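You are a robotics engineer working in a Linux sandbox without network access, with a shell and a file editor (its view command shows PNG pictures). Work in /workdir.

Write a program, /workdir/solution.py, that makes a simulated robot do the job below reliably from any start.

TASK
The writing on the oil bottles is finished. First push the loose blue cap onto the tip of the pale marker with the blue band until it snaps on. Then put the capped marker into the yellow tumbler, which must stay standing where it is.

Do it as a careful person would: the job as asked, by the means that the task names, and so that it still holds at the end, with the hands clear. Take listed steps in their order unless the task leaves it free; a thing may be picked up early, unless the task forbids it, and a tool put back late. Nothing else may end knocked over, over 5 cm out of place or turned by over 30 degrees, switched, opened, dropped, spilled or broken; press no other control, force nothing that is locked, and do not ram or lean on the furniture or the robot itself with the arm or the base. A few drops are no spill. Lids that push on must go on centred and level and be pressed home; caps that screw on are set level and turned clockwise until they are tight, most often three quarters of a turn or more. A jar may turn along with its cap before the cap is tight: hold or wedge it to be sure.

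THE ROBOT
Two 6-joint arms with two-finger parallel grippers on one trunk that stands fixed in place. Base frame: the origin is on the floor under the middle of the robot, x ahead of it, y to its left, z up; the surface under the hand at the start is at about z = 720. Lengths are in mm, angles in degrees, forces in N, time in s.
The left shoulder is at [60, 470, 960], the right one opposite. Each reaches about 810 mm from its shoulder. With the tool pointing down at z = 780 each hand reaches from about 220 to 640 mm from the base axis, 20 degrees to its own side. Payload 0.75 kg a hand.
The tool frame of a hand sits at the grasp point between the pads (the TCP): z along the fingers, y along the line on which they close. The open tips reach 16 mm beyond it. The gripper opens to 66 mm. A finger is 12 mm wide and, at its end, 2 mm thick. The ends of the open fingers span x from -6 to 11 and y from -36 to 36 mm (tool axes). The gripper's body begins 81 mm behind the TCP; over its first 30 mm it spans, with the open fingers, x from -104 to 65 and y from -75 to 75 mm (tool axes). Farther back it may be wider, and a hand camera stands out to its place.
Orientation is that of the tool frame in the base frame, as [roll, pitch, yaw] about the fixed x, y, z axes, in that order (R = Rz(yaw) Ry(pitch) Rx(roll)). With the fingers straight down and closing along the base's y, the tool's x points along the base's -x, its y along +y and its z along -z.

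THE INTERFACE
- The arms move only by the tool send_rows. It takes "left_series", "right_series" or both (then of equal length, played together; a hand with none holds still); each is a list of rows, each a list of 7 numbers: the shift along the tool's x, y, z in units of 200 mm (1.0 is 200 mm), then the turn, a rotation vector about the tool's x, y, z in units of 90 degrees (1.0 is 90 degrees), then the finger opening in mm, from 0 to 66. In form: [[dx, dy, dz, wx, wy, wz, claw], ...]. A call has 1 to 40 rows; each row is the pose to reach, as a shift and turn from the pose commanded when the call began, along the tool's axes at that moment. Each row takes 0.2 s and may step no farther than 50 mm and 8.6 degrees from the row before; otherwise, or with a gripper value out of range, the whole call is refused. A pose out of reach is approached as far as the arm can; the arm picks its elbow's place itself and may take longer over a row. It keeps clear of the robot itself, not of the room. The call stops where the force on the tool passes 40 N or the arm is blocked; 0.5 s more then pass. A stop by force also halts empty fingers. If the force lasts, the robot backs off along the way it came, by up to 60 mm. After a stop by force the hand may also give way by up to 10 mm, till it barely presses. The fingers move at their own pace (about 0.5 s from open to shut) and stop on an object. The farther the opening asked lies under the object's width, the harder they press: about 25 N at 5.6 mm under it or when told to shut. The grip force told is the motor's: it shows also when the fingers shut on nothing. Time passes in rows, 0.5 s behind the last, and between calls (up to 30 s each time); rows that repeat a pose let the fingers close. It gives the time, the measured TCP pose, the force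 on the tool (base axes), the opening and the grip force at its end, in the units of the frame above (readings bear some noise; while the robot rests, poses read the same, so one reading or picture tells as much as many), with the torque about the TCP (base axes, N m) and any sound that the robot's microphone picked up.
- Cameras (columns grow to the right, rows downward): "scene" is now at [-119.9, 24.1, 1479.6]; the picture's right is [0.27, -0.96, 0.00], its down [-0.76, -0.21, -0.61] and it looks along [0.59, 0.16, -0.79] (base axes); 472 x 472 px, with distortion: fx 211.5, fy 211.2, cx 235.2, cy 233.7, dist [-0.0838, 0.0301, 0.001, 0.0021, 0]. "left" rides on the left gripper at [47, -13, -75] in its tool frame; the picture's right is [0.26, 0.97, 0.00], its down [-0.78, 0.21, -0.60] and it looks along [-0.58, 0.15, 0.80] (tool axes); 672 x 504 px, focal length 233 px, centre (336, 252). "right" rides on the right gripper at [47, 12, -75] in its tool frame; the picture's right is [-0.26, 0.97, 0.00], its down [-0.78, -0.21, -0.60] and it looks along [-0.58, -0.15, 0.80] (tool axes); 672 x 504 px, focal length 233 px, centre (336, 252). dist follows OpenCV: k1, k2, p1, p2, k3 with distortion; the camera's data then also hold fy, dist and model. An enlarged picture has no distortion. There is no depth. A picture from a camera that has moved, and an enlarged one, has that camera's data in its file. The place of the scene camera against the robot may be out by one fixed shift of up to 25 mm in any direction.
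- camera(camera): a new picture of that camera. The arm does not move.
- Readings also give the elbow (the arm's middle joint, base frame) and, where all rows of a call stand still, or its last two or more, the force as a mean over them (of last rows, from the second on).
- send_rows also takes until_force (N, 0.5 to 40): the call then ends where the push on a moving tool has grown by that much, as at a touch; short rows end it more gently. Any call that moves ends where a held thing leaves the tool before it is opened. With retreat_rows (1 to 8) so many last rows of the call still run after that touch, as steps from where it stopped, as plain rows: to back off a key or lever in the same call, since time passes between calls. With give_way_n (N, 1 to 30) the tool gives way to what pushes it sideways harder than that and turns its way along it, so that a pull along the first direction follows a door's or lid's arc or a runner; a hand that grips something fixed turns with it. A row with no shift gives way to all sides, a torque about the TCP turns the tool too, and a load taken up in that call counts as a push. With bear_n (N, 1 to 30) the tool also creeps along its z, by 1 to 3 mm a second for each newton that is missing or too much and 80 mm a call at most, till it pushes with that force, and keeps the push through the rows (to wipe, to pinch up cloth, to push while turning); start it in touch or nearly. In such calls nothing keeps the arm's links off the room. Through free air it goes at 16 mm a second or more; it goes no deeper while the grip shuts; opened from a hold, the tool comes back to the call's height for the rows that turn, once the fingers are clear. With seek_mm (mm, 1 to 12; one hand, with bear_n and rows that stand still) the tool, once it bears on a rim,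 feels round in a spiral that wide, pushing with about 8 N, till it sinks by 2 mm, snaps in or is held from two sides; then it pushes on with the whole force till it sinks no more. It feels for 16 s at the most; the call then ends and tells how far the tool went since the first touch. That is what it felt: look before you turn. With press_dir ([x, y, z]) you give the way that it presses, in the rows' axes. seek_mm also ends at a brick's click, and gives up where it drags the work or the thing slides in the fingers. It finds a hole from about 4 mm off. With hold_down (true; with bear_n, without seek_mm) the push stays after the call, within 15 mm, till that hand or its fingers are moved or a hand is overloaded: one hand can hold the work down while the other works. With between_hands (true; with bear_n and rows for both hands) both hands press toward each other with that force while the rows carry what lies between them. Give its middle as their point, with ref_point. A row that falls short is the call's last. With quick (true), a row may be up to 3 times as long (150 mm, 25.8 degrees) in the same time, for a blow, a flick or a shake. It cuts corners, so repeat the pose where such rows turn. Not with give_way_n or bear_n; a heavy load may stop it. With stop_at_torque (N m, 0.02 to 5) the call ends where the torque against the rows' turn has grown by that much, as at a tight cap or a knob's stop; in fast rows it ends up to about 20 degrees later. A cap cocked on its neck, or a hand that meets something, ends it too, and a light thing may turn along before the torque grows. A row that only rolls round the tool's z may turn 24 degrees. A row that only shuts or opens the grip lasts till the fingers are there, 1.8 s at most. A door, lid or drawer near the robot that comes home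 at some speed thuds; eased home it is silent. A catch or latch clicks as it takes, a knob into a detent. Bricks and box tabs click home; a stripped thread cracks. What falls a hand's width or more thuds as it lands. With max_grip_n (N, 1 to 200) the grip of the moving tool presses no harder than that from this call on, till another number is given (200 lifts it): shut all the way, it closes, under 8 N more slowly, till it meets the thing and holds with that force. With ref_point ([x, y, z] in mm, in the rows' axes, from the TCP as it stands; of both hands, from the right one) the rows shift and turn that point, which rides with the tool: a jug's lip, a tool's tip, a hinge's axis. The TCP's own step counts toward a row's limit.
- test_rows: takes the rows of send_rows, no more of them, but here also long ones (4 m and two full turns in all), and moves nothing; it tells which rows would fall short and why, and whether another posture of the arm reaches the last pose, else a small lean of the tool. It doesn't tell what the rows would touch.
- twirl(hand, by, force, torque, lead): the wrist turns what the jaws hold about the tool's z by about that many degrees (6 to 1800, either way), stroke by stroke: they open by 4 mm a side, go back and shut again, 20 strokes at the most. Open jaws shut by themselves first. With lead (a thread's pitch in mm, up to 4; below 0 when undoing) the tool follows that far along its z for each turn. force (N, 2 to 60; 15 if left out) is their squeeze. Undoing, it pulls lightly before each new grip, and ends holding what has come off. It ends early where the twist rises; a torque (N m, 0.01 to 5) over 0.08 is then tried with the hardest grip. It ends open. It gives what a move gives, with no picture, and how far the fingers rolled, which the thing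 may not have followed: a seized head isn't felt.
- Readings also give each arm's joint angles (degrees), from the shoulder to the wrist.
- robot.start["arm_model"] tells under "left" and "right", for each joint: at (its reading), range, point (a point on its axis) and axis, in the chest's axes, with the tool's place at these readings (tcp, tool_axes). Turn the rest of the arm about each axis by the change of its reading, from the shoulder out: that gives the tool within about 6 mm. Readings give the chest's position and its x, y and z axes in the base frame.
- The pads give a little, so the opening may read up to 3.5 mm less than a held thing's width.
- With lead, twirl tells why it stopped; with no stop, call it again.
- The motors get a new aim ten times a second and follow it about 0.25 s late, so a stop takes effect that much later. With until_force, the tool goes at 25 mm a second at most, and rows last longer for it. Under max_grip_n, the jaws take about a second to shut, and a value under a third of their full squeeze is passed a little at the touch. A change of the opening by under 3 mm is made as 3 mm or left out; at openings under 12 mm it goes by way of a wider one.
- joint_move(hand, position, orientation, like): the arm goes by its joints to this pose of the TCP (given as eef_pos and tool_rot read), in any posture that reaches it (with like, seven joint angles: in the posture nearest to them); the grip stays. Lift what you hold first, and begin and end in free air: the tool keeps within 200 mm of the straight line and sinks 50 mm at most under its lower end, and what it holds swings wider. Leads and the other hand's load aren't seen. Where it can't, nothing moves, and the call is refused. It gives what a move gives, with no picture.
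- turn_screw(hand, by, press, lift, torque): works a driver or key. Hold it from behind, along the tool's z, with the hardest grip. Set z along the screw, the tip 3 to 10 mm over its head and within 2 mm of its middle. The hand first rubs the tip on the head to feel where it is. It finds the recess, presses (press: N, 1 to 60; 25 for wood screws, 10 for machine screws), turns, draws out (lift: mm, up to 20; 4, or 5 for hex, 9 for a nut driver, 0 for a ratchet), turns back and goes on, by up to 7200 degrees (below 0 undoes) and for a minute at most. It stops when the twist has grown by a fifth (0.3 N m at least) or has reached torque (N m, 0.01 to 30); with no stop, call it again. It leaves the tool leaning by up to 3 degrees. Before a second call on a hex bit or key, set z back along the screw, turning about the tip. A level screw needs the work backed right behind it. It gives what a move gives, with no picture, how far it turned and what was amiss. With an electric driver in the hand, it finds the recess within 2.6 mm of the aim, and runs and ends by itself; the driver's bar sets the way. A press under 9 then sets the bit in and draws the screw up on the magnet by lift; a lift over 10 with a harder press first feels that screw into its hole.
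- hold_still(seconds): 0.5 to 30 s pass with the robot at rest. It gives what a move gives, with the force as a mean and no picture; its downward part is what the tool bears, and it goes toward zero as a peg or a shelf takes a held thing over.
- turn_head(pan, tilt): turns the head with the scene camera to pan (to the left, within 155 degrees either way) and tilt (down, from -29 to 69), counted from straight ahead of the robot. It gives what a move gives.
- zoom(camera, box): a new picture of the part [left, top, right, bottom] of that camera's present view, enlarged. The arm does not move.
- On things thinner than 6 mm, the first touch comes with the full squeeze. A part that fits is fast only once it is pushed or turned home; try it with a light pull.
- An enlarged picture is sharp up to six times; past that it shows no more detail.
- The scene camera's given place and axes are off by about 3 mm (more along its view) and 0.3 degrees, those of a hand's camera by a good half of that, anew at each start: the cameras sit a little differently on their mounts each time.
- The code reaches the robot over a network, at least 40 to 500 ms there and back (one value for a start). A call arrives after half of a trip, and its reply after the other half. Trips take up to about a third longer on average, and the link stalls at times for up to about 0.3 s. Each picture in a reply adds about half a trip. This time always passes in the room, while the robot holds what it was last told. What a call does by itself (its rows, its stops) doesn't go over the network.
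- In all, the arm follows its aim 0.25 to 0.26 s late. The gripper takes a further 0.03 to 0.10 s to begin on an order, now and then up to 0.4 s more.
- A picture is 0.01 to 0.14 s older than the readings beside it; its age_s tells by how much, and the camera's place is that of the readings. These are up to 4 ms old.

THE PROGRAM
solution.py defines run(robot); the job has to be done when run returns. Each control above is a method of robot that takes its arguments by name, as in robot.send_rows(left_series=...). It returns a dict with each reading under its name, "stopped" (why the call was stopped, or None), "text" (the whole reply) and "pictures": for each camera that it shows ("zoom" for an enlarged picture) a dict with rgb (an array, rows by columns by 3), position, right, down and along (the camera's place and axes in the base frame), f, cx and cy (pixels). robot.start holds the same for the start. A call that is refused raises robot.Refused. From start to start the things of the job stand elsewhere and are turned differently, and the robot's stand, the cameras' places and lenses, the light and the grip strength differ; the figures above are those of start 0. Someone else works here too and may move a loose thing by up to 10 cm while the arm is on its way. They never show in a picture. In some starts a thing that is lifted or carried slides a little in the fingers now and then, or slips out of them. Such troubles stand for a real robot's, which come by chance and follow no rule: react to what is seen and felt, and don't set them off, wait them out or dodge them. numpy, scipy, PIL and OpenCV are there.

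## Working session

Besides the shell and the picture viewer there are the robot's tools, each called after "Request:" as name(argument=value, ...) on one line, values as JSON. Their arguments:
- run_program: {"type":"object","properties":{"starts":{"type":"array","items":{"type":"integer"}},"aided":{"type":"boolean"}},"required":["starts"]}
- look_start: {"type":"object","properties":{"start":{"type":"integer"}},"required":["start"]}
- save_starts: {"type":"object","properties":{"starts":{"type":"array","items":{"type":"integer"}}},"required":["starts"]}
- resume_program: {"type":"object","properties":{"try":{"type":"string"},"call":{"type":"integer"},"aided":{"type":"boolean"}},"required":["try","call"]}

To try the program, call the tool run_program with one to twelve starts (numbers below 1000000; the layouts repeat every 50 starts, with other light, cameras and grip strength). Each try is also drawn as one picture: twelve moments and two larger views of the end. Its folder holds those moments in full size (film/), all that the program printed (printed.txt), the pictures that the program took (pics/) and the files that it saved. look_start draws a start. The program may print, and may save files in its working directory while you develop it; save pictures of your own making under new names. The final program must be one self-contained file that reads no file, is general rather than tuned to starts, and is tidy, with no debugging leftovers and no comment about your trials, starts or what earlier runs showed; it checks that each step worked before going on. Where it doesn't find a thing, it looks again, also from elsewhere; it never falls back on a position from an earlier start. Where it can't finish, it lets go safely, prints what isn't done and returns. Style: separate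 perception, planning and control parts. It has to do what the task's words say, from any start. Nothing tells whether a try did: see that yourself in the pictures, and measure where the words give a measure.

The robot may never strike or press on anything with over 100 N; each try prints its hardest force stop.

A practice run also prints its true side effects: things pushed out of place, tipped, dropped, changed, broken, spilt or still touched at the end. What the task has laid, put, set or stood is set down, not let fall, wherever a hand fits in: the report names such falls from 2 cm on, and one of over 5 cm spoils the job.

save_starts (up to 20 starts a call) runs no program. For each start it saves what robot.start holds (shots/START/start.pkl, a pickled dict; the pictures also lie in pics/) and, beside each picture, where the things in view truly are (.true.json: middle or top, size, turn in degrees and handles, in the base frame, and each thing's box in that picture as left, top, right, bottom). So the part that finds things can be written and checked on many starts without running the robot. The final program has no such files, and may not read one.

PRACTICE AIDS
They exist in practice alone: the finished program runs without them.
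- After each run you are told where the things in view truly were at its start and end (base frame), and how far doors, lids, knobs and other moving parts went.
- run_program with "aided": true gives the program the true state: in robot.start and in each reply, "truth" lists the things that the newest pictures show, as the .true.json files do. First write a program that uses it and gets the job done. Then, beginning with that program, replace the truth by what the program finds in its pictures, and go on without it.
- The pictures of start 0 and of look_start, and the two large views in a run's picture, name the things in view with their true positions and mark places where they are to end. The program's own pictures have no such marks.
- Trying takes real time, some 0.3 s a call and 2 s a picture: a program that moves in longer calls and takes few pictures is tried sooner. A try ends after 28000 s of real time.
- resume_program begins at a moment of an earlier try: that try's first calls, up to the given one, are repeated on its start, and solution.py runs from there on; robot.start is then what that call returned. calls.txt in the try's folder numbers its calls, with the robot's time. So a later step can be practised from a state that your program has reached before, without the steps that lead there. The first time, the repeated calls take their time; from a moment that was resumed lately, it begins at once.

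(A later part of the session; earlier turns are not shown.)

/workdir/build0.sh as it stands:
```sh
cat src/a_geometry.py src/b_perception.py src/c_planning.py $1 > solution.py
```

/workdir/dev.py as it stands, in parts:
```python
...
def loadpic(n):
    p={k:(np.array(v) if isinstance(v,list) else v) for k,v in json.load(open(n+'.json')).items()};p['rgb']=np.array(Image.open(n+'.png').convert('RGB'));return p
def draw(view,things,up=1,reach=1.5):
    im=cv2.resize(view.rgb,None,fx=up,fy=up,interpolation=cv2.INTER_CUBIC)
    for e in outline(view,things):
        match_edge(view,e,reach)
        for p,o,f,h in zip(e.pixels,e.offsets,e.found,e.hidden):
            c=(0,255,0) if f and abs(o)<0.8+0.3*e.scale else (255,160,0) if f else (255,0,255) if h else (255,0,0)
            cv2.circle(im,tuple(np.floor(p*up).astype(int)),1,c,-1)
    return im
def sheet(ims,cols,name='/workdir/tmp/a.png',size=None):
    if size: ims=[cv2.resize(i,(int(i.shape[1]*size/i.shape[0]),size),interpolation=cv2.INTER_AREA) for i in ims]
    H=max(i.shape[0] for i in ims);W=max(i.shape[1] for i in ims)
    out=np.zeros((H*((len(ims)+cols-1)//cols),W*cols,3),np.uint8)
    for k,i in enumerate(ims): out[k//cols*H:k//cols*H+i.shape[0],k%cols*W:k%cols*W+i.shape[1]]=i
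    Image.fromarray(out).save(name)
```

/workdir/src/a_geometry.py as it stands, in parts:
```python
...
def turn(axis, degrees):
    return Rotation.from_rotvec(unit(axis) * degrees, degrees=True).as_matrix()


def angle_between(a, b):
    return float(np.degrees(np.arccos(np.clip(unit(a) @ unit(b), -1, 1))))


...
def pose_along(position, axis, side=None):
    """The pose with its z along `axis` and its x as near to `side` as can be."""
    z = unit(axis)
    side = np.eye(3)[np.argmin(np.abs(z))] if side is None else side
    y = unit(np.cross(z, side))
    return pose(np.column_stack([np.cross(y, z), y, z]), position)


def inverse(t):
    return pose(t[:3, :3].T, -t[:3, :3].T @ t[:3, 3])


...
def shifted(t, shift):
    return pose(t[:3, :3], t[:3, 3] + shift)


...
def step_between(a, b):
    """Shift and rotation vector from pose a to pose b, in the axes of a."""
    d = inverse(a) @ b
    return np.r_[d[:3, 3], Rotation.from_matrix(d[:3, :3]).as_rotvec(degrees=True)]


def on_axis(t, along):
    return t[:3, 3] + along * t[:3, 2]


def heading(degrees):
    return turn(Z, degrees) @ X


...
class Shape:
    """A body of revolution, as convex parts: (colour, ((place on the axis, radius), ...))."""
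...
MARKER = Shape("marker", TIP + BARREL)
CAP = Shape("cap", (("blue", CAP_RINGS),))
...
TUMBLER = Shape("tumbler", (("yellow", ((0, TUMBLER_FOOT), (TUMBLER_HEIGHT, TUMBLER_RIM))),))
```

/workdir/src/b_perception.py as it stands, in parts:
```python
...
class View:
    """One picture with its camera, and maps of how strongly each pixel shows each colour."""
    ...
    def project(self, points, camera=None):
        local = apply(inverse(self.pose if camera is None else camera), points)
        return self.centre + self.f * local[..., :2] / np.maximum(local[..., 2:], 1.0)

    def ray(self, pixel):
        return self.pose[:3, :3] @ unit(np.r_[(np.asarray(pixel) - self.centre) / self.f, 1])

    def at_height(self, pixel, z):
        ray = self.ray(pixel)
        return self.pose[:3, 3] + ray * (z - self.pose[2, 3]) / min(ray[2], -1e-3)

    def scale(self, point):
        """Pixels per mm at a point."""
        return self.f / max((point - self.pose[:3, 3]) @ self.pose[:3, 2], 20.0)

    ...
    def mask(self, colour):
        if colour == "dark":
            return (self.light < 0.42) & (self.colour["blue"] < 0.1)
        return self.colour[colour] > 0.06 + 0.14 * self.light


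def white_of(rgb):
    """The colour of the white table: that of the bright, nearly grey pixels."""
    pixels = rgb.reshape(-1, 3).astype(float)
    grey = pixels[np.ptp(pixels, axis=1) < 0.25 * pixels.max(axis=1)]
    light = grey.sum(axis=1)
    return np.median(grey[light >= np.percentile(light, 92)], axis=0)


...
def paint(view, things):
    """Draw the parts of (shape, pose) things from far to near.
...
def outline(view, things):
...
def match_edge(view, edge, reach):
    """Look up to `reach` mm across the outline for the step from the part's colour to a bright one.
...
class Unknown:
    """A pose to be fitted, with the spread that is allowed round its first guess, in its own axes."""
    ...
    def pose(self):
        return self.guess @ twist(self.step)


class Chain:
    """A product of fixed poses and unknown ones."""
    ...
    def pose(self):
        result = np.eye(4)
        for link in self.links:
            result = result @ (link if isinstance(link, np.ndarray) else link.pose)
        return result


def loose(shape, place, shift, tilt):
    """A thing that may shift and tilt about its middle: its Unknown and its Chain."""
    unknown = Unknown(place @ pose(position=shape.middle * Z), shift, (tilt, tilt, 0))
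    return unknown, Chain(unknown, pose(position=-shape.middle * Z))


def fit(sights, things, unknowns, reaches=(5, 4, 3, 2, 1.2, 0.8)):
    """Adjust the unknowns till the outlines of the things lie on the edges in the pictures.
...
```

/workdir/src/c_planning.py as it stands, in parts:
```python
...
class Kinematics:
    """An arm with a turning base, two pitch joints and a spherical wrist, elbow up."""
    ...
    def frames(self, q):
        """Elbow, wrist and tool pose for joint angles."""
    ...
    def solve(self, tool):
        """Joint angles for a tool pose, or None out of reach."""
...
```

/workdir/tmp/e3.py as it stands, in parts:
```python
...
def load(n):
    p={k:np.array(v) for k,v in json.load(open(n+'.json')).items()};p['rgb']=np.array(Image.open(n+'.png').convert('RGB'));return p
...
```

```bash
cd /workdir; cat >> src/b_perception.py <<'E'


def agreement(view, things):
    """For every shift of the things across the picture, how well its colours match theirs (to 1)."""
    canvas, parts = paint(view, things)
    colours = np.array([part[1] for part in parts] + ["none"])
    rows, columns = np.nonzero(canvas >= 0)
    if len(rows) < 12:
        return None
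    rim = int(max(2, 2 * view.scale(things[0][1][:3, 3])))
    top, left = max(rows.min() - rim, 0), max(columns.min() - rim, 0)
    patch = canvas[top:rows.max() + rim + 1, left:columns.max() + rim + 1]
    scores = []
    for colour in sorted(set(colours) - {"pale", "none"}):
        body = (colours == colour)[patch].astype(np.float32)
        if body.sum() < 3:
            continue
        around = cv2.dilate(body, np.ones((2 * rim + 1,) * 2)) - body
        template = body / body.sum() - around / max(around.sum(), 1)
        seen = cv2.copyMakeBorder(view.mask(colour).astype(np.float32), *(PAD,) * 4, cv2.BORDER_CONSTANT)
        scores.append((0.5 if colour == "dark" else 1.0, cv2.matchTemplate(seen, template, cv2.TM_CCORR)))
    if not scores:
        return None
    score = sum(weight * s for weight, s in scores) / sum(weight for weight, _ in scores)
    return score, np.array([left, top]) + PAD


PAD = 60


def best_shift(view, things, reach):
    """The shift in pixels, up to `reach`, that best lays the things on the picture, and its score."""
    result = agreement(view, things)
    if result is None:
        return np.zeros(2), 0.0
    score, origin = result
    rows, columns = np.indices(score.shape)
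    far = np.hypot(columns - origin[0], rows - origin[1]) / reach
    row, column = np.unravel_index(np.argmax(np.where(far <= 1, score * (1 - 0.1 * far ** 2), -1)), score.shape)
    return np.array([column, row]) - origin, float(score[row, column])
E
cat > tmp/e5.py <<'E'
exec(open('/workdir/dev.py').read());exec(open('/workdir/src/c_planning.py').read())
def tool_of(r,h): return pose(Rotation.from_euler('xyz',r[h+'_tool_rot'],degrees=True).as_matrix(),r[h+'_eef_pos'])
out=[];ims=[]
for s in [2,10,14]:
    d=pickle.load(open(f'/workdir/runs/005_start{s}/log.pkl','rb'))
    T={t['name']:np.array(t['centre']) for t in d['start']['truth']}
    ax=heading(88)
    things=[(CAP,pose_along(T['blue marker cap']+[0,0,18],-Z)),(MARKER,pose_along(T['blue marker']-65*ax,ax)),(TUMBLER,pose(position=T['yellow tumbler']*[1,1,0]+[0,0,720]))]
    for e in d['log']:
        h=e['h'];v=View(e['pic'],white_of(e['pic']['rgb']));tool=tool_of(e['r'],h);mount=inverse(tool)@v.pose
        a=v.project(on_axis(things[1][1],30));sh,sc=best_shift(v,things[:2],45)
        r0,r1=v.ray(a+sh),v.ray(a)
        Rm=turn(np.cross(r0,r1)+1e-9,angle_between(r0,r1))
        cam=pose(Rm@v.pose[:3,:3],v.pose[:3,3])
        u=Unknown(cam@inverse(mount),15,5)
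        q,hid=fit([(v,Chain(u,mount))],[(a,Chain(b)) for a,b in things],[u],(12,8,6,5,4,3,2,2,1.5))
        st=step_between(tool,u.pose)
        K=Kinematics(d['start']['arm_model'][h],np.array(d['start']['chest position']))
        qq=K.solve(tool);qt=K.solve(u.pose)
        print(s,h[0],np.round(qq).astype(int),'q',q[0],'dp',np.round(tool[:3,:3]@st[:3],1),'dR',np.round(tool[:3,:3]@st[3:],1),'dq',None if qt is None else np.round(qt-qq,1))
        if len(ims)<4: ims.append(draw(v,things,2)[:600,200:1200])
sheet(ims,2)
E
python3 tmp/e5.py
```

```text
2 l [ -36    4  112  -32   48 -140] q [1.   0.89 0.59] dp [ 1.8  1.9 -5.4] dR [ 3.1  0.3 -2.3] dq [-0.3  1.6 -2.1  3.5  2.6 -0.8]
2 l [ -81   58   34   31  105 -129] q [1.   0.91 0.57] dp [ 4.3  1.  11.6] dR [ 0.9 -3.  -0.5] dq [-0.4 -0.1 -0.8  3.2  1.2  0.7]
2 l [-63  46  38   6 104 -66] q [0.93 0.76 0.69] dp [7.7 0.4 1.4] dR [ 3.1 -1.9  0.6] dq [-0.3  4.7 -8.7  3.3  5.9  0.4]
2 l [-71  23  80  19  75 -15] q [0.36 0.93 0.  ] dp [6.6 2.5 4.6] dR [ 2.4 -2.8 -0.3] dq [-0.5  0.7 -1.3  3.3  2.1 -0.3]
2 l [-87  38  64  38  93  36] q [1.   0.96 0.  ] dp [ 7.5  2.2 11.4] dR [ 0.8 -3.3 -0.5] dq [-0.1 -0.5  0.1  3.3  1.   0.3]
2 l [-64  31  73  12  77  45] q [0.89 1.   0.  ] dp [6.9 3.6 3.4] dR [ 3.  -2.4 -0.8] dq [-0.5  1.  -1.8  3.4  2.5  0.1]
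2 l [-60   1 112   9  45  76] q [0.97 0.87 0.  ] dp [4.5 1.  2.4] dR [ 3.7 -2.1 -1.3] dq [-1.   1.1 -2.1  4.   3.3 -0.6]
2 l [-45  25  76 -13  76  90] q [0.88 0.86 0.  ] dp [ 3.3  5.8 -1.5] dR [ 3.6 -1.4 -1.2] dq [-0.7  0.8 -1.6  3.8  2.2 -0.6]
2 l [-78  16 104  37  56  95] q [1.   0.91 0.52] dp [12.1  4.8  7. ] dR [ 0.5 -2.2 -1.8] dq [ 1.1 -1.1  1.1  2.6 -0.8  1.4]
2 l [-42   8 114 -28  40 144] q [0.95 0.83 1.  ] dp [-2.3  4.  -5.8] dR [ 2.6 -1.1 -2.5] dq [-0.6  0.4 -0.1  3.4  0.7 -0.3]
2 r [  52   46   39   11   89 -135] q [0.6  0.26 0.82] dp [-2.9 -5.4 -3.8] dR [ 0.6 -3.8  4.3] dq [ 0.6 -4.5  8.9 -2.1 -6.4 -5. ]
2 r [ 45  32  72  23  69 -84] q [0.81 0.06 0.14] dp [-0.8  0.8  4.4] dR [-1.7 -5.1  4.6] dq [ 1.7 -0.9 -0.1 -4.6 -0.6 -2.2]
2 r [ 85  42  60 -37  81 -38] q [0.88 0.71 0.32] dp [-3.6  7.6 12.6] dR [-2.7 -2.6  6.3] dq [ 1.3 -0.2 -1.  -2.8  0.1 -5.8]
2 r [36 38 70 39 76 36] q [0.69 0.86 0.65] dp [0.5 1.7 2.6] dR [-2.1 -3.2  5.8] dq [ 1.3  1.5 -4.7 -4.4  3.6 -1.6]
2 r [ 49   7 115  39  30  59] q [0.97 0.85 1.  ] dp [0.7 2.6 5.3] dR [-2.8 -2.6  5.9] dq [ 0.2  0.7 -3.2 -5.3  4.1 -1.1]
2 r [ 75  31  64 -17  76  76] q [0.55 0.29 0.98] dp [ -2.4 -11.    1.2] dR [ 0.1 -4.4  7.2] dq [ 1.  -5.   9.  -3.8 -6.8 -3.8]
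2 r [66 27 83 -7 54 82] q [1.   0.77 1.  ] dp [-2.4  8.6  9.6] dR [-3.1 -3.   6.3] dq [ 1.5  1.3 -4.  -2.6  3.9 -4.7]
2 r [ 84  28  80 -34  67  83] q [0.74 0.57 0.46] dp [-4.9  4.2  8.5] dR [-2.6 -3.6  6.8] dq [ 1.5 -0.6  0.5 -3.2 -0.4 -5. ]
2 r [ 69  23  92 -14  45 134] q [1.   0.87 0.  ] dp [ 3.6  3.9 11.5] dR [-1.4 -0.9  6.9] dq [ -0.8  -0.2  -2.2   2.7   1.8 -10. ]
2 r [ 65  44  37  -4  91 138] q [1.   0.96 0.  ] dp [ 4.5 -5.2 10. ] dR [ 0.5 -1.8  5.4] dq [-0.5 -2.8  3.3 -0.4 -2.2 -5.9]
10 l [ -38   15   95  -30   51 -144] q [0.96 0.76 0.28] dp [-6.2 -1.5 -7.5] dR [ 2.7 -0.2  0.8] dq [-1.8  0.1  0.4  3.9 -0.6 -4.3]
10 l [ -83   41   62   36   83 -135] q [0.78 0.75 0.61] dp [-3.5 -4.8 11.4] dR [-2.5 -3.6  0.5] dq [-1.4 -0.8  0.6  3.3 -0.5 -3.7]
10 l [-68  41  56  19  84  -8] q [0.87 0.91 0.91] dp [ 5.5 -4.1  6. ] dR [-1.1 -3.   1. ] dq [-0.5 -0.1 -0.3  2.5 -1.  -2.2]
10 l [-26  38  74 -43  76  32] q [0.7  0.69 1.  ] dp [-5.9 -4.3 -9. ] dR [ 5.  -0.4  0.7] dq [-2.1 -0.1 -0.1  4.5 -1.3 -4.8]
10 l [-62  43  46  12  88  49] q [0.94 0.95 0.  ] dp [  5.  -10.4   3.7] dR [ 0.9 -2.3  2.3] dq [-0.9  4.7 -9.   2.7  4.6 -2. ]
10 l [-82  60  26  40 104  52] q [1.   0.83 0.  ] dp [ 3.  -5.9 14.4] dR [-2.8 -2.3  0.8] dq [-0.2  1.1 -4.6  1.9  0.8 -0.3]
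10 l [-58  15  95   8  50  81] q [0.97 0.76 0.  ] dp [  1.4 -10.5   4.7] dR [ 0.8 -0.9  0.6] dq [-1.2  1.6 -3.3  2.   2.2 -2.4]
10 l [-45  42  46 -13  88  87] q [0.66 0.85 0.  ] dp [ 1.5 -4.9 -3.4] dR [ 2.3 -1.3  2.5] dq [-1.2  1.7 -2.8  2.8  1.1 -3.9]
10 l [-74  27  88  35  58 103] q [0.89 0.72 0.6 ] dp [-4.1 -6.3  4.3] dR [-2.6 -2.1 -0.4] dq [-1.2 -0.8  1.4  3.  -2.2 -3.8]
10 l [-42  20  97 -25  44 139] q [0.82 0.82 0.  ] dp [-2. -7.  1.] dR [2.9 0.9 0.3] dq [-1.5  1.4 -3.5  4.4  3.4 -5.4]
10 r [  66   43   50  -17   84 -165] q [0.73 0.99 0.  ] dp [-1.3 -8.9 -2.1] dR [-0.6  0.9 -1.8] dq [-0.4 -1.1  2.3  0.5  0.1  1.3]
10 r [  45   45   42   13   90 -143] q [0.69 0.37 0.93] dp [ -2.7 -14.9  -5.2] dR [ 1.7  2.3 -1.7] dq [-1.9 -3.9  8.6  2.9 -4.  -1.2]
10 r [ 48  46  34   5  98 -68] q [0.84 0.82 0.83] dp [-0.  -3.7  2.3] dR [-0.5  2.1 -0.9] dq [-0.7  1.8 -3.8  1.3  3.7  0.8]
10 r [ 79  35  76 -38  71 -38] q [0.92 0.81 0.28] dp [ 5.8 -8.8 -1.9] dR [-1.   1.9 -2.5] dq [-1.4  0.2 -0.7  2.2  1.8 -0.8]
10 r [ 67  26  75 -15  70  68] q [1.   0.86 0.5 ] dp [ 5.1 -2.6 -0.4] dR [-1.6  2.2 -2.1] dq [-1.1  1.8 -3.3  1.6  3.9 -0.2]
10 r [57 21 89 -3 51 72] q [0.9  0.85 0.89] dp [ 9.2 -3.1  1.3] dR [-1.3  3.6 -2.3] dq [-1.8  2.1 -4.2  2.7  5.2 -0.6]
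10 r [ 77  21  92 -36  59  80] q [1.   0.83 0.4 ] dp [ 7.4 -5.9 -1.2] dR [-1.4  1.5 -2.8] dq [-1.3  0.9 -1.8  2.1  2.7 -0.9]
10 r [ 63  49  34 -10  96  86] q [1.  0.9 1. ] dp [10.5 -3.2 -0.6] dR [-1.3  3.5 -1.6] dq None
10 r [ 61  48  37  -7  94 100] q [0.91 0.99 0.  ] dp [ 1.6 -6.1 -1.1] dR [-0.8  1.3 -1.3] dq [-0.7  0.2 -0.2  0.8  1.4  0.5]
14 l [ -42    9  105  -29   47 -148] q [0.95 0.78 0.18] dp [-4.4 -3.6  5.4] dR [-0.2 -3.6 -3.3] dq [-1.2 -1.2  0.8  1.  -1.6  2.8]
14 l [-54  39  54  -7  87 -36] q [0.98 0.91 0.49] dp [-4.1 -3.4  1.5] dR [-2.6 -1.2 -4.4] dq [-0.3 -2.   3.3 -0.7 -3.6  4.6]
14 l [-73  36  64  18  82 -14] q [1.   0.97 1.  ] dp [-4.7 -6.8  3.5] dR [-0.6  1.1 -5.1] dq [-0.3 -0.4 -0.1 -1.2 -1.2  4.9]
14 l [-29  29  87 -44  71  34] q [0.63 0.82 0.5 ] dp [ 2.1 -4.7 -0.6] dR [-1.7 -2.7 -2.7] dq [-0.3  0.4 -0.5 -0.4 -0.7  3.9]
14 l [-66  37  57  13  84  43] q [0.91 1.   0.  ] dp [-0.8 -9.9  4. ] dR [-0.3  1.7 -4.7] dq [ 0.2  1.8 -4.2 -1.9  1.8  5.5]
14 l [-87  57  32  39 105  45] q [1.   0.96 0.  ] dp [-4.2 -5.9  6.3] dR [ 1.   3.4 -4.6] dq [ 0.1 -0.2 -1.9 -2.  -0.2  5.8]
14 l [-64  11 101  11  49  72] q [0.85 0.88 0.  ] dp [ 0.2 -8.1  7.7] dR [-0.1  0.7 -4.6] dq [ 0.6  0.5 -2.4 -3.4  1.2  7.1]
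14 l [-48  33  63 -13  80  85] q [0.79 0.8  0.  ] dp [ 0.4 -5.1  2.2] dR [-2.  -0.3 -4.1] dq [ 0.2  0.4 -0.8 -1.5 -0.2  4.6]
14 l [-80  25  90  36  60  96] q [0.94 0.89 0.94] dp [-7.7 -6.7  4.3] dR [ 0.8  1.2 -4.5] dq [-0.4 -0.5 -0.6 -1.8 -0.7  5.3]
14 l [-47  14 106 -24  40 135] q [0.76 0.82 0.  ] dp [ 2.6 -4.1  4.9] dR [-0.9 -0.9 -3.6] dq [ 0.5  0.4 -1.4 -1.9  1.3  5.2]
14 r [  70   38   58  -17   82 -159] q [0.83 0.93 0.  ] dp [4.9 1.7 8.8] dR [ 1.6 -2.3 -0.8] dq [ 0.2 -1.   0.5 -1.7 -1.3  1.7]
14 r [  49   38   59   12   82 -141] q [0.86 0.78 0.93] dp [2.2 5.8 0.3] dR [-3.  -2.5 -1.1] dq [ 1.6  1.9 -3.8 -4.   2.1  3.5]
14 r [ 84  33  78 -39  74 -32] q [1.   0.83 0.27] dp [-0.5 10.8  8.4] dR [ 1.6 -2.6  0.1] dq [ 0.9  0.8 -2.1 -2.4  0.6  1.6]
14 r [ 42   1 123  47  33  46] q [0.84 0.84 0.82] dp [-0.6  3.   3.7] dR [-2.3  0.5  0.5] dq [ 1.   0.3 -2.3 -6.   2.   6.3]
14 r [ 72  21  81 -17  70  75] q [1.   0.83 0.43] dp [ 1.8 11.7  6.5] dR [-0.6 -2.5 -0.7] dq [ 1.3  2.2 -4.2 -2.7  2.5  1.8]
14 r [63 19 95 -7 49 80] q [0.95 0.93 0.51] dp [-0.3 10.3  5.2] dR [-1.2 -1.9 -0.1] dq [ 1.6  1.4 -3.2 -3.2  2.4  2.9]
14 r [ 84  19  95 -36  61  86] q [0.98 0.86 0.29] dp [ 3.3 10.6 11. ] dR [ 1.4 -0.8  0.5] dq [-0.1  0.4 -2.4 -0.5  0.3 -0.6]
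14 r [ 68  42  47 -10  91  92] q [0.94 0.8  0.67] dp [8.2 6.5 5.6] dR [-0.4 -1.4 -1.6] dq [-0.   3.4 -7.2 -1.5  3.8  0.8]
14 r [ 61  43  43  -1  93 110] q [0.88 0.87 0.  ] dp [ 4.5 -0.4  4.9] dR [ 0.4 -2.2 -1.7] dq [ 0.2 -0.8  0.6 -1.8 -1.1  1.9]
14 r [ 62  35  59  -3  82 137] q [1.   0.82 0.  ] dp [5.4 0.5 5.2] dR [ 0.4 -1.9 -1.2] dq [ 0.1 -0.4 -0.2 -1.7 -0.6  1.5]
```

View /workdir/tmp/a.png

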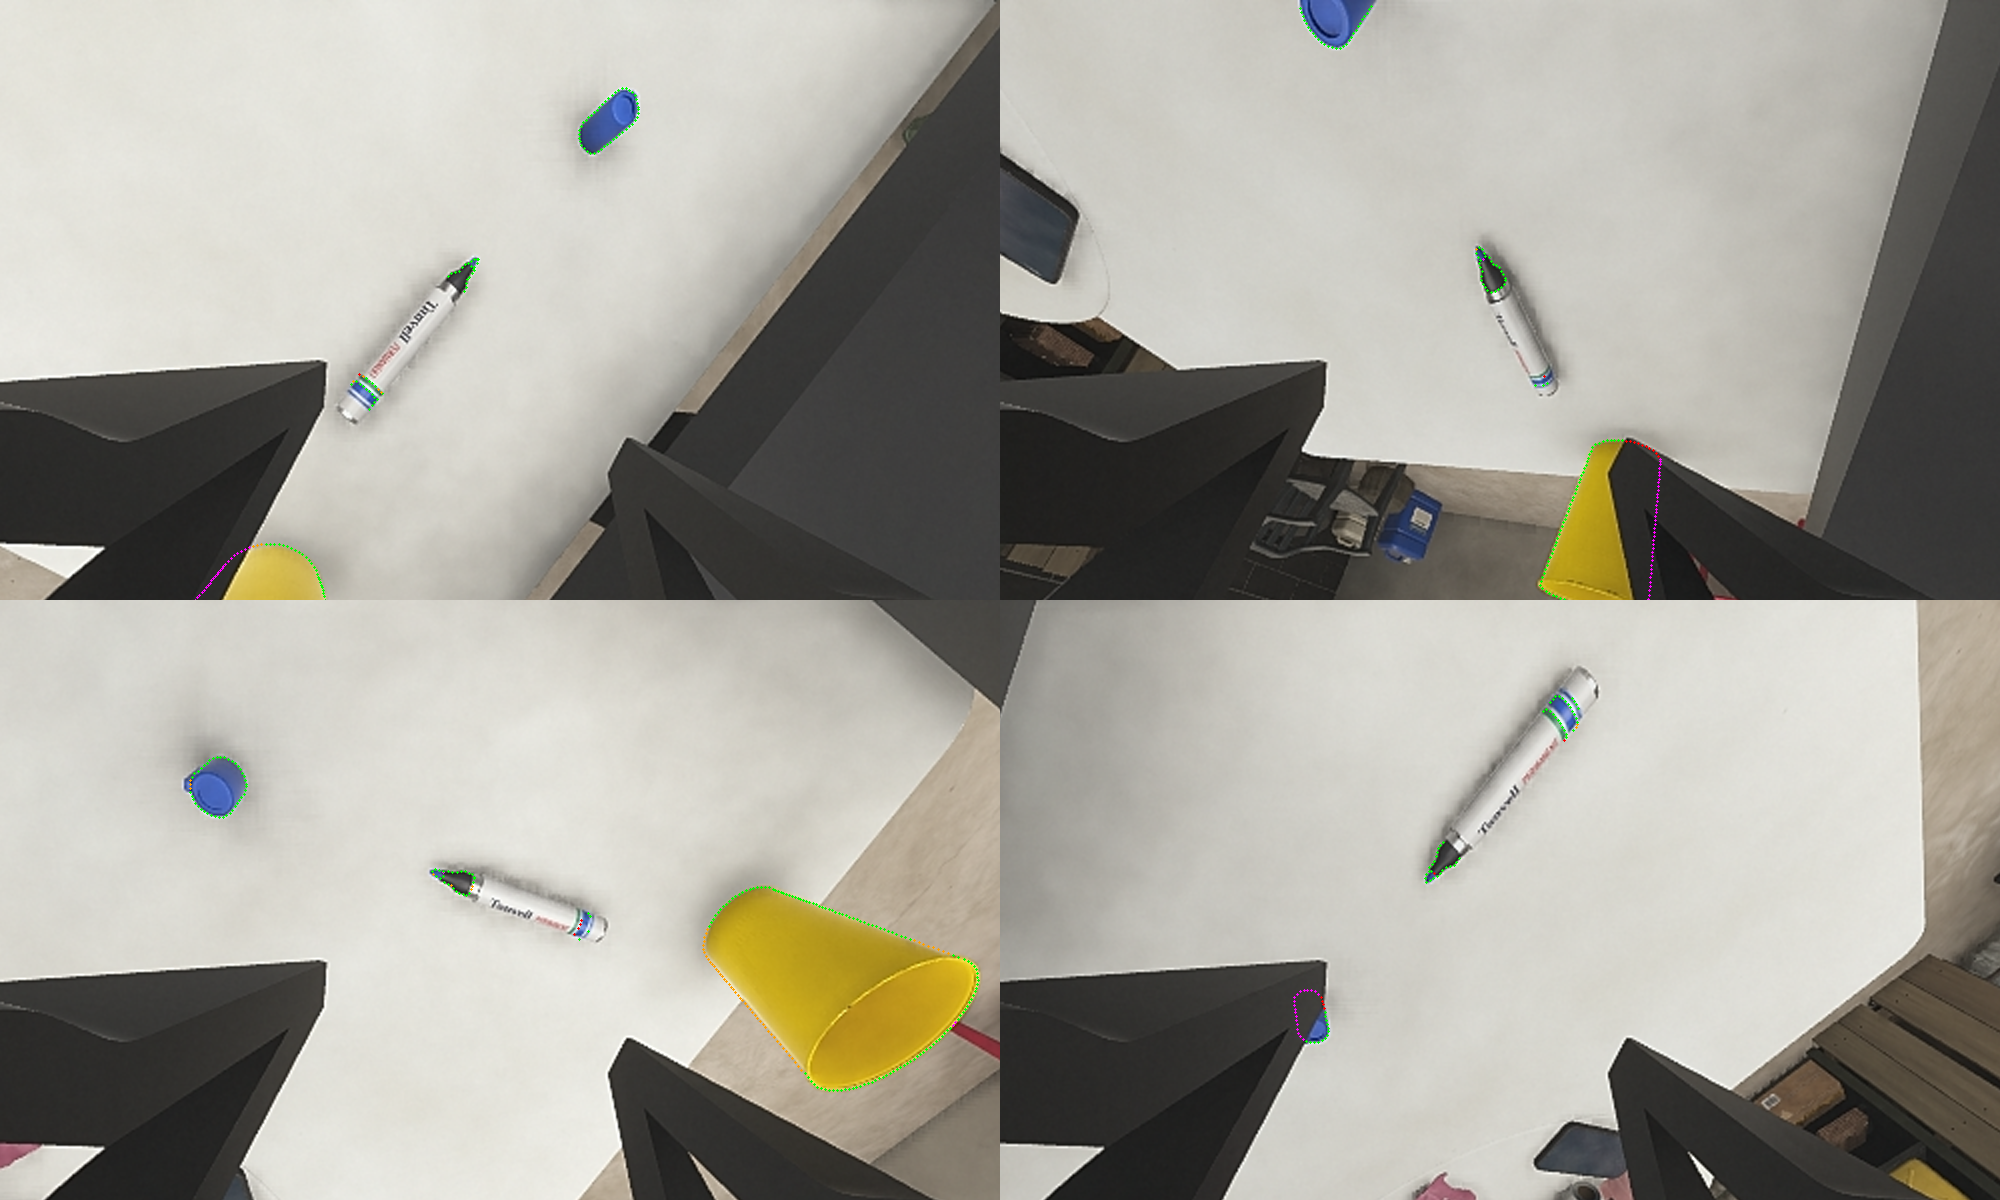

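```bash
cd /workdir; cat > tmp/x2.py <<'E'

import pickle
np.set_printoptions(precision=2,suppress=True,linewidth=200)
def tool_of(r,h): return pose(Rotation.from_euler('xyz',r[h+'_tool_rot'],degrees=True).as_matrix(),r[h+'_eef_pos'])
def run(robot):
    log=[]
    h='right';K=Kinematics(robot.start['arm_model'][h],np.array(robot.start['chest position']))
    for t in [pose(turn(Y,180),[380,-30,830]),pose(turn(X,80)@turn(Y,180)@turn(Z,90),[330,-40,880])]:
        r=robot.joint_move(hand=h,position=t[:3,3].tolist(),orientation=Rotation.from_matrix(t[:3,:3]).as_euler('xyz',degrees=True).tolist())
        q0=K.solve(t);cmd=t
        print('jm',r['stopped'],q0,K.solve(tool_of(r,h))-q0,r['clock'],r[h+'_joint angles'])
        seq=[]
        for d in [1,2,3,2.5,2,1.5,1,.5,0,-.5,-1,-1.5,-2,-3,-3,-2.5,-2,-1.5,-1,-.5,0,.5,1,1,1]:
            p=K.frames(q0+d*np.array([1,1,-1,1,1,1]))[2]
            r=robot.send_rows(right_series=[(step_between(cmd,p)/[200,200,200,90,90,90]).tolist()+[66]]);cmd=p
            e=K.solve(tool_of(r,h))-q0
            seq.append((d,e,r['right_force']))
        log.append(seq)
    pickle.dump(log,open('log.pkl','wb'))
E
sh build0.sh tmp/x2.py
```

```text
(no output)
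```

Request:
run_program(starts=[2,10], aided=true)

```text
start 2: the program ran to its end; ended at 59 s after 52 calls; force stops 0; side effects: none; picture: runs/006_start2/film.png
truly, at the start (base frame, mm): blue marker middle [352.0, 109.0, 729.0], turned -2.0 degrees; yellow tumbler middle [322.0, 296.0, 791.0], turned 117.0 degrees; blue marker cap middle [340.0, -71.0, 738.0], turned -90.0 degrees
truly, at the end (base frame, mm): blue marker middle [352.0, 109.0, 729.0], turned -2.0 degrees; yellow tumbler middle [322.0, 296.0, 791.0], turned 117.0 degrees; blue marker cap middle [340.0, -71.0, 738.0], turned -90.0 degrees; maroon rag middle [617.0, -321.0, 731.0], its own corners [[577.0, -182.0, 721.0], [501.0, -407.0, 727.0], [676.0, -418.0, 724.0], [711.0, -270.0, 725.0]], 63% lying open
truly, parts that move: near sanitiser bottle press disc turns from 0 (shut) to 22 (open) degrees: 14 at the start, 14 to 14 on the way, 14 at the end
jm None [53.97 46.63 61.49 -0.   71.88 53.97] [ 0.16  0.42 -0.21  0.03  0.43  0.04] 1.6 [54.1, 47.0, 0.0, 61.3, 0.1, 72.4, 53.9]
jm None [ 40.83  33.23 118.38 123.    62.68  23.89] [ 0.18  2.3  -0.18 -0.18  0.04 -0.11] 32.0 [41.0, 35.5, 0.0, 118.3, 122.8, 62.8, 23.7]

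start 10: the program ran to its end; ended at 61 s after 52 calls; force stops 0; side effects: none; picture: runs/006_start10/film.png
truly, at the start (base frame, mm): blue marker middle [402.0, 59.0, 729.0], turned -2.0 degrees; yellow tumbler middle [432.0, 225.0, 791.0], turned -98.0 degrees; blue marker cap middle [390.0, -121.0, 738.0], turned -90.0 degrees
truly, at the end (base frame, mm): blue marker middle [402.0, 59.0, 729.0], turned -2.0 degrees; yellow tumbler middle [432.0, 225.0, 791.0], turned -98.0 degrees; blue marker cap middle [390.0, -121.0, 738.0], turned -90.0 degrees
jm None [53.98 46.58 61.52 -0.   71.89 53.98] [-0.01  0.16  1.11 -0.06  0.18  0.1 ] 1.5 [53.9, 46.8, 0.0, 62.6, 0.0, 72.1, 53.9]
jm None [ 40.84  33.17 118.41 123.    62.66  23.91] [ 0.17  2.31 -0.06 -0.19  0.03 -0.13] 33.2 [41.0, 35.5, 0.0, 118.3, 122.8, 62.7, 23.8]
```

```bash
cd /workdir; python3 - <<'E'
import pickle,numpy as np,glob
np.set_printoptions(precision=2,suppress=True,linewidth=220,floatmode='fixed')
L=[pickle.load(open(f,'rb')) for f in sorted(glob.glob('runs/006*/log.pkl'))]
for k in range(2):
    for a,b in zip(L[0][k],L[1][k]):
        s=np.array([1,1,-1,1,1,1])
        print('%5.1f'%a[0],a[1]*s,np.round(a[2]).astype(int),'\t|',b[1]*s,np.round(b[2]).astype(int))
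E
```

```text
  1.0 [ 0.78  1.10 -0.34  0.83  0.23  0.50] [-16 -22   0] 	| [0.90 1.36 0.14 0.92 0.50 0.80] [-14 -21   0]
  2.0 [1.83 2.16 0.78 1.86 1.37 1.82] [-14 -24   1] 	| [1.98 2.38 1.14 1.67 1.62 2.13] [-14 -21   1]
  3.0 [2.76 3.35 2.13 2.95 2.73 2.81] [-15 -23   0] 	| [2.97 3.25 1.98 2.57 2.68 2.83] [-14 -23   1]
  2.5 [2.57 3.30 1.97 2.77 2.51 2.77] [ -9 -12   1] 	| [2.61 3.31 2.13 2.60 2.71 2.46] [-5 -7  1]
  2.0 [2.13 3.35 2.08 2.13 2.35 2.13] [5 8 3] 	| [1.96 3.28 2.09 2.53 2.58 1.93] [-2 -3  2]
  1.5 [1.61 3.36 1.63 1.85 1.74 1.68] [ 8 11 -1] 	| [1.69 3.34 1.92 1.62 2.02 1.84] [10 16  0]
  1.0 [1.18 3.40 1.41 1.04 1.50 1.10] [13 20 -1] 	| [1.14 3.30 1.41 1.25 1.49 1.00] [ 8 11 -2]
  0.5 [0.71 3.38 1.23 0.70 1.25 0.74] [14 20 -2] 	| [0.57 3.40 0.85 0.92 0.88 0.52] [16 23 -4]
  0.0 [0.12 2.96 0.18 0.22 0.20 0.41] [17 24 -5] 	| [0.16 3.02 0.24 0.24 0.33 0.34] [17 24 -4]
 -0.5 [-0.37  2.48 -0.28 -0.22 -0.30 -0.42] [17 24 -5] 	| [-0.39  2.53 -0.14 -0.26  0.00 -0.44] [14 20 -4]
 -1.0 [-0.90  1.87 -0.87 -0.62 -0.80 -0.80] [17 23 -5] 	| [-0.87  1.99 -0.72 -0.95 -0.51 -0.66] [17 23 -4]
 -1.5 [-1.38  1.46 -1.34 -1.45 -1.21 -1.38] [16 22 -4] 	| [-1.53  1.49 -1.28 -1.08 -1.16 -1.77] [17 22 -4]
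 -2.0 [-1.85  1.01 -1.86 -1.84 -1.80 -1.70] [18 23 -5] 	| [-1.96  0.88 -1.75 -1.69 -1.59 -1.96] [16 22 -4]
 -3.0 [-2.98 -0.01 -2.92 -2.58 -2.82 -3.04] [17 23 -4] 	| [-2.89 -0.37 -3.18 -2.61 -3.00 -3.03] [17 22 -3]
 -3.0 [-3.01 -0.10 -3.12 -2.58 -2.94 -3.06] [17 21 -5] 	| [-2.92 -0.39 -3.18 -2.61 -2.98 -3.06] [17 20 -3]
 -2.5 [-2.75 -0.14 -3.20 -2.55 -2.68 -2.91] [-4 -7 -6] 	| [-2.63 -0.42 -3.25 -2.61 -3.02 -2.87] [-1 -4 -6]
 -2.0 [-2.12 -0.07 -2.37 -2.21 -1.78 -2.04] [-6 -7 -4] 	| [-2.13 -0.50 -3.37 -2.27 -2.76 -2.00] [ -7 -10  -5]
 -1.5 [-1.61 -0.16 -2.47 -1.84 -1.88 -1.66] [ 4  4 -1] 	| [-1.69 -0.49 -2.17 -1.51 -1.66 -1.77] [-13 -17  -3]
 -1.0 [-1.11 -0.18 -2.12 -1.36 -1.40 -0.84] [-12 -16  -1] 	| [-1.17 -0.48 -1.79 -1.04 -1.17 -1.02] [-11 -15   1]
 -0.5 [-0.53 -0.16 -1.54 -0.89 -0.76 -0.64] [-15 -20   1] 	| [-0.50 -0.25 -1.53 -0.93 -0.93 -0.39] [-14 -18   0]
  0.0 [-0.04  0.05 -1.33 -0.24 -0.56  0.13] [-13 -19   1] 	| [-0.06  0.43 -0.81 -0.35 -0.11 -0.16] [-15 -21   0]
  0.5 [ 0.44  0.54 -0.91  0.07 -0.17  0.51] [-15 -20   1] 	| [ 0.27  0.54 -0.83  0.45 -0.08  0.32] [-12 -18   0]
  1.0 [0.94 1.28 0.00 0.61 0.85 0.73] [-15 -22   0] 	| [ 0.89  1.18 -0.21  0.80  0.49  0.82] [-15 -21   1]
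  1.0 [0.96 1.37 0.15 0.72 0.96 1.11] [ -8 -10   2] 	| [0.93 1.31 0.02 0.74 0.67 0.88] [-13 -20   0]
  1.0 [0.98 1.42 0.26 0.72 1.01 1.13] [ -6 -11   2] 	| [0.92 1.30 0.03 0.80 0.61 0.85] [-11 -18   1]
  1.0 [0.92 2.27 0.12 0.70 0.32 0.83] [-5 -5 -2] 	| [0.78 2.22 0.12 0.68 0.57 0.64] [-5 -6  0]
  2.0 [1.92 2.31 1.25 1.56 1.26 2.01] [-8 -8  7] 	| [1.71 2.30 1.32 1.63 1.69 1.88] [-8 -9  8]
  3.0 [2.91 2.98 2.13 2.61 2.16 2.73] [-8 -8  7] 	| [2.85 3.14 2.26 2.42 2.42 2.85] [ -8 -10   8]
  2.5 [2.65 3.15 2.24 2.55 2.42 2.60] [-5 -3  6] 	| [2.86 3.06 2.26 2.54 2.40 2.78] [-1  1  2]
  2.0 [2.19 3.16 2.31 1.90 1.88 2.20] [ 5  5 -3] 	| [2.23 3.11 2.17 2.00 1.98 2.25] [ 5  6 -4]
  1.5 [1.58 3.16 1.88 1.23 1.60 1.76] [ 6  7 -7] 	| [1.73 3.13 1.50 1.70 1.43 1.61] [ 7  7 -8]
  1.0 [1.00 3.13 1.34 0.86 1.36 1.38] [  8   8 -10] 	| [1.28 3.10 1.12 1.43 1.05 1.04] [  8   8 -10]
  0.5 [0.65 2.99 0.62 0.56 0.75 0.25] [ 10   8 -13] 	| [0.57 2.98 1.00 0.06 0.62 0.99] [  9   8 -13]
  0.0 [0.11 2.50 0.30 0.06 0.31 0.25] [  9   9 -14] 	| [ 0.19  2.24  0.23  0.08 -0.08  0.26] [  9   9 -12]
 -0.5 [-0.26  1.81 -0.29 -0.27 -0.63 -0.31] [  8   9 -12] 	| [-0.41  1.86  0.05 -0.87 -0.41 -0.05] [  9   9 -13]
 -1.0 [-0.87  1.49 -0.71 -1.03 -0.66 -0.90] [  7   8 -12] 	| [-0.67  1.21 -0.78 -0.85 -0.98 -0.81] [ 10   8 -12]
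 -1.5 [-1.17  0.83 -1.22 -1.16 -1.59 -1.42] [  9   8 -12] 	| [-1.20  0.89 -1.26 -1.19 -1.40 -1.55] [  8   8 -12]
 -2.0 [-1.72  0.25 -1.63 -2.16 -2.17 -1.65] [ 10   8 -12] 	| [-1.76  0.45 -1.78 -1.67 -1.77 -2.23] [  9   8 -12]
 -3.0 [-2.86 -0.76 -2.70 -3.17 -3.13 -2.63] [ 10   8 -12] 	| [-2.80 -0.79 -2.69 -2.95 -3.03 -2.57] [  8   8 -12]
 -3.0 [-2.91 -0.82 -2.77 -3.25 -3.19 -2.68] [  8   6 -12] 	| [-2.81 -0.82 -2.84 -2.95 -3.06 -2.65] [  8   8 -11]
 -2.5 [-2.73 -0.86 -2.80 -2.99 -3.00 -2.48] [ 0  0 -6] 	| [-2.55 -0.84 -2.87 -2.47 -2.92 -2.69] [ 2  1 -5]
 -2.0 [-2.11 -0.93 -2.80 -1.91 -2.41 -2.45] [-5 -6  1] 	| [-2.14 -0.90 -2.76 -2.24 -2.28 -2.39] [-6 -6  1]
 -1.5 [-1.64 -0.92 -2.17 -1.72 -1.99 -1.52] [-9 -8  4] 	| [-1.61 -0.92 -2.46 -1.58 -1.94 -1.90] [-7 -7  2]
 -1.0 [-1.08 -0.81 -1.88 -1.00 -1.45 -1.23] [-8 -9  7] 	| [-1.28 -0.80 -1.82 -1.41 -1.23 -0.97] [-9 -8  6]
 -0.5 [-0.69 -0.44 -1.09 -1.00 -1.11 -0.42] [-10  -8   7] 	| [-0.68 -0.50 -1.52 -0.72 -0.95 -0.74] [-8 -8  8]
  0.0 [-0.04  0.03 -0.66 -0.26 -0.59 -0.06] [-10  -7   8] 	| [-0.15  0.17 -0.71 -0.42 -0.52 -0.35] [-9 -7  8]
  0.5 [ 0.43  0.68 -0.30  0.41 -0.05  0.23] [-10  -8   8] 	| [ 0.42  0.71 -0.30  0.57 -0.00 -0.02] [-8 -8  9]
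  1.0 [0.82 1.04 0.40 0.47 0.29 0.89] [-9 -8  8] 	| [0.82 1.11 0.43 0.69 0.31 1.15] [-9 -9  8]
  1.0 [0.84 1.05 0.47 0.46 0.28 1.11] [-8 -6  7] 	| [0.88 1.11 0.47 0.73 0.26 1.16] [-8 -8  7]
  1.0 [0.84 1.07 0.53 0.45 0.31 1.35] [-7 -6  6] 	| [0.83 1.20 0.61 0.61 0.37 1.19] [-8 -6  7]
```

```bash
cd /workdir; cat > tmp/e6.py <<'E'
exec(open('/workdir/dev.py').read());exec(open('/workdir/src/c_planning.py').read())
def tool_of(r,h): return pose(Rotation.from_euler('xyz',r[h+'_tool_rot'],degrees=True).as_matrix(),r[h+'_eef_pos'])
D='/workdir/runs/003_start0/pics/'
p=loadpic(D+'001_zoom');v=View(p,white_of(p['rgb']));v.pose=shifted(v.pose,[-15.3,2.2,2])
print('scene',[v.at_height((1,325),z).round() for z in (780,800,833,860)],[v.at_height((471,452),z).round() for z in (800,833)])
p=loadpic(D+'000_right');v=View(p,white_of(p['rgb']))
for u in [(1,119),(316,1),(1,103),(283,1)]: print('right',u,[v.at_height(u,z).round() for z in (720,780,800,833)])
# tumbler shape: scene zoom g0..g3 do not hold it, use hand pictures
import itertools
d=pickle.load(open(f'/workdir/runs/005_start2/log.pkl','rb'))
res={}
for foot in [29,30,31,32,33,34]:
  sc=[]
  for s in [2,10,14]:
    d=pickle.load(open(f'/workdir/runs/005_start{s}/log.pkl','rb'))
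    T={t['name']:np.array(t['centre']) for t in d['start']['truth']}
    TB=Shape("tumbler", (("yellow", ((0, foot), (141, 46))),))
    tp=pose(position=T['yellow tumbler']*[1,1,0]+[0,0,720])
    for e in d['log']:
        v=View(e['pic'],white_of(e['pic']['rgb']))
        sh,score=best_shift(v,[(TB,tp)],45)
        if score<0.85: continue
        a=v.project(on_axis(tp,70));r0,r1=v.ray(a+sh),v.ray(a)
        v.pose=pose(turn(np.cross(r0,r1)+1e-9,angle_between(r0,r1))@v.pose[:3,:3],v.pose[:3,3])
        u,c=loose(TB,tp,20,5)
        q,h=fit([(v,Chain(v.pose))],[(TB,c)],[u],(12,8,6,5,4,3,2,1.5))
        o=[]
        for ed in outline(v,[(TB,c.pose)]):
            match_edge(v,ed,2);o+=list(np.abs(ed.offsets[ed.found]/ed.scale))
        sc.append(np.mean(o))
  print(foot,len(sc),np.mean(sc))
E
python3 tmp/e6.py
```

```text
scene [array([189., 120., 780.]), array([180., 117., 800.]), array([165., 113., 833.]), array([152., 109., 860.])] [array([ 175., -191.,  800.]), array([ 160., -181.,  833.])]
right (1, 119) [array([ 153., -550.,  720.]), array([ 166., -473.,  780.]), array([ 170., -447.,  800.]), array([ 177., -405.,  833.])]
right (316, 1) [array([158., -45., 720.]), array([170., -44., 780.]), array([174., -43., 800.]), array([181., -43., 833.])]
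right (1, 103) [array([ 137., -527.,  720.]), array([ 152., -454.,  780.]), array([ 158., -429.,  800.]), array([ 166., -389.,  833.])]
right (283, 1) [array([148., -83., 720.]), array([162., -76., 780.]), array([166., -74., 800.]), array([174., -70., 833.])]
29 5 0.210113797185912
30 6 0.1724543199761747
31 7 0.19108805754379196
32 8 0.2618593962110296
33 8 0.3343730737553199
34 8 0.4277865501018292
```

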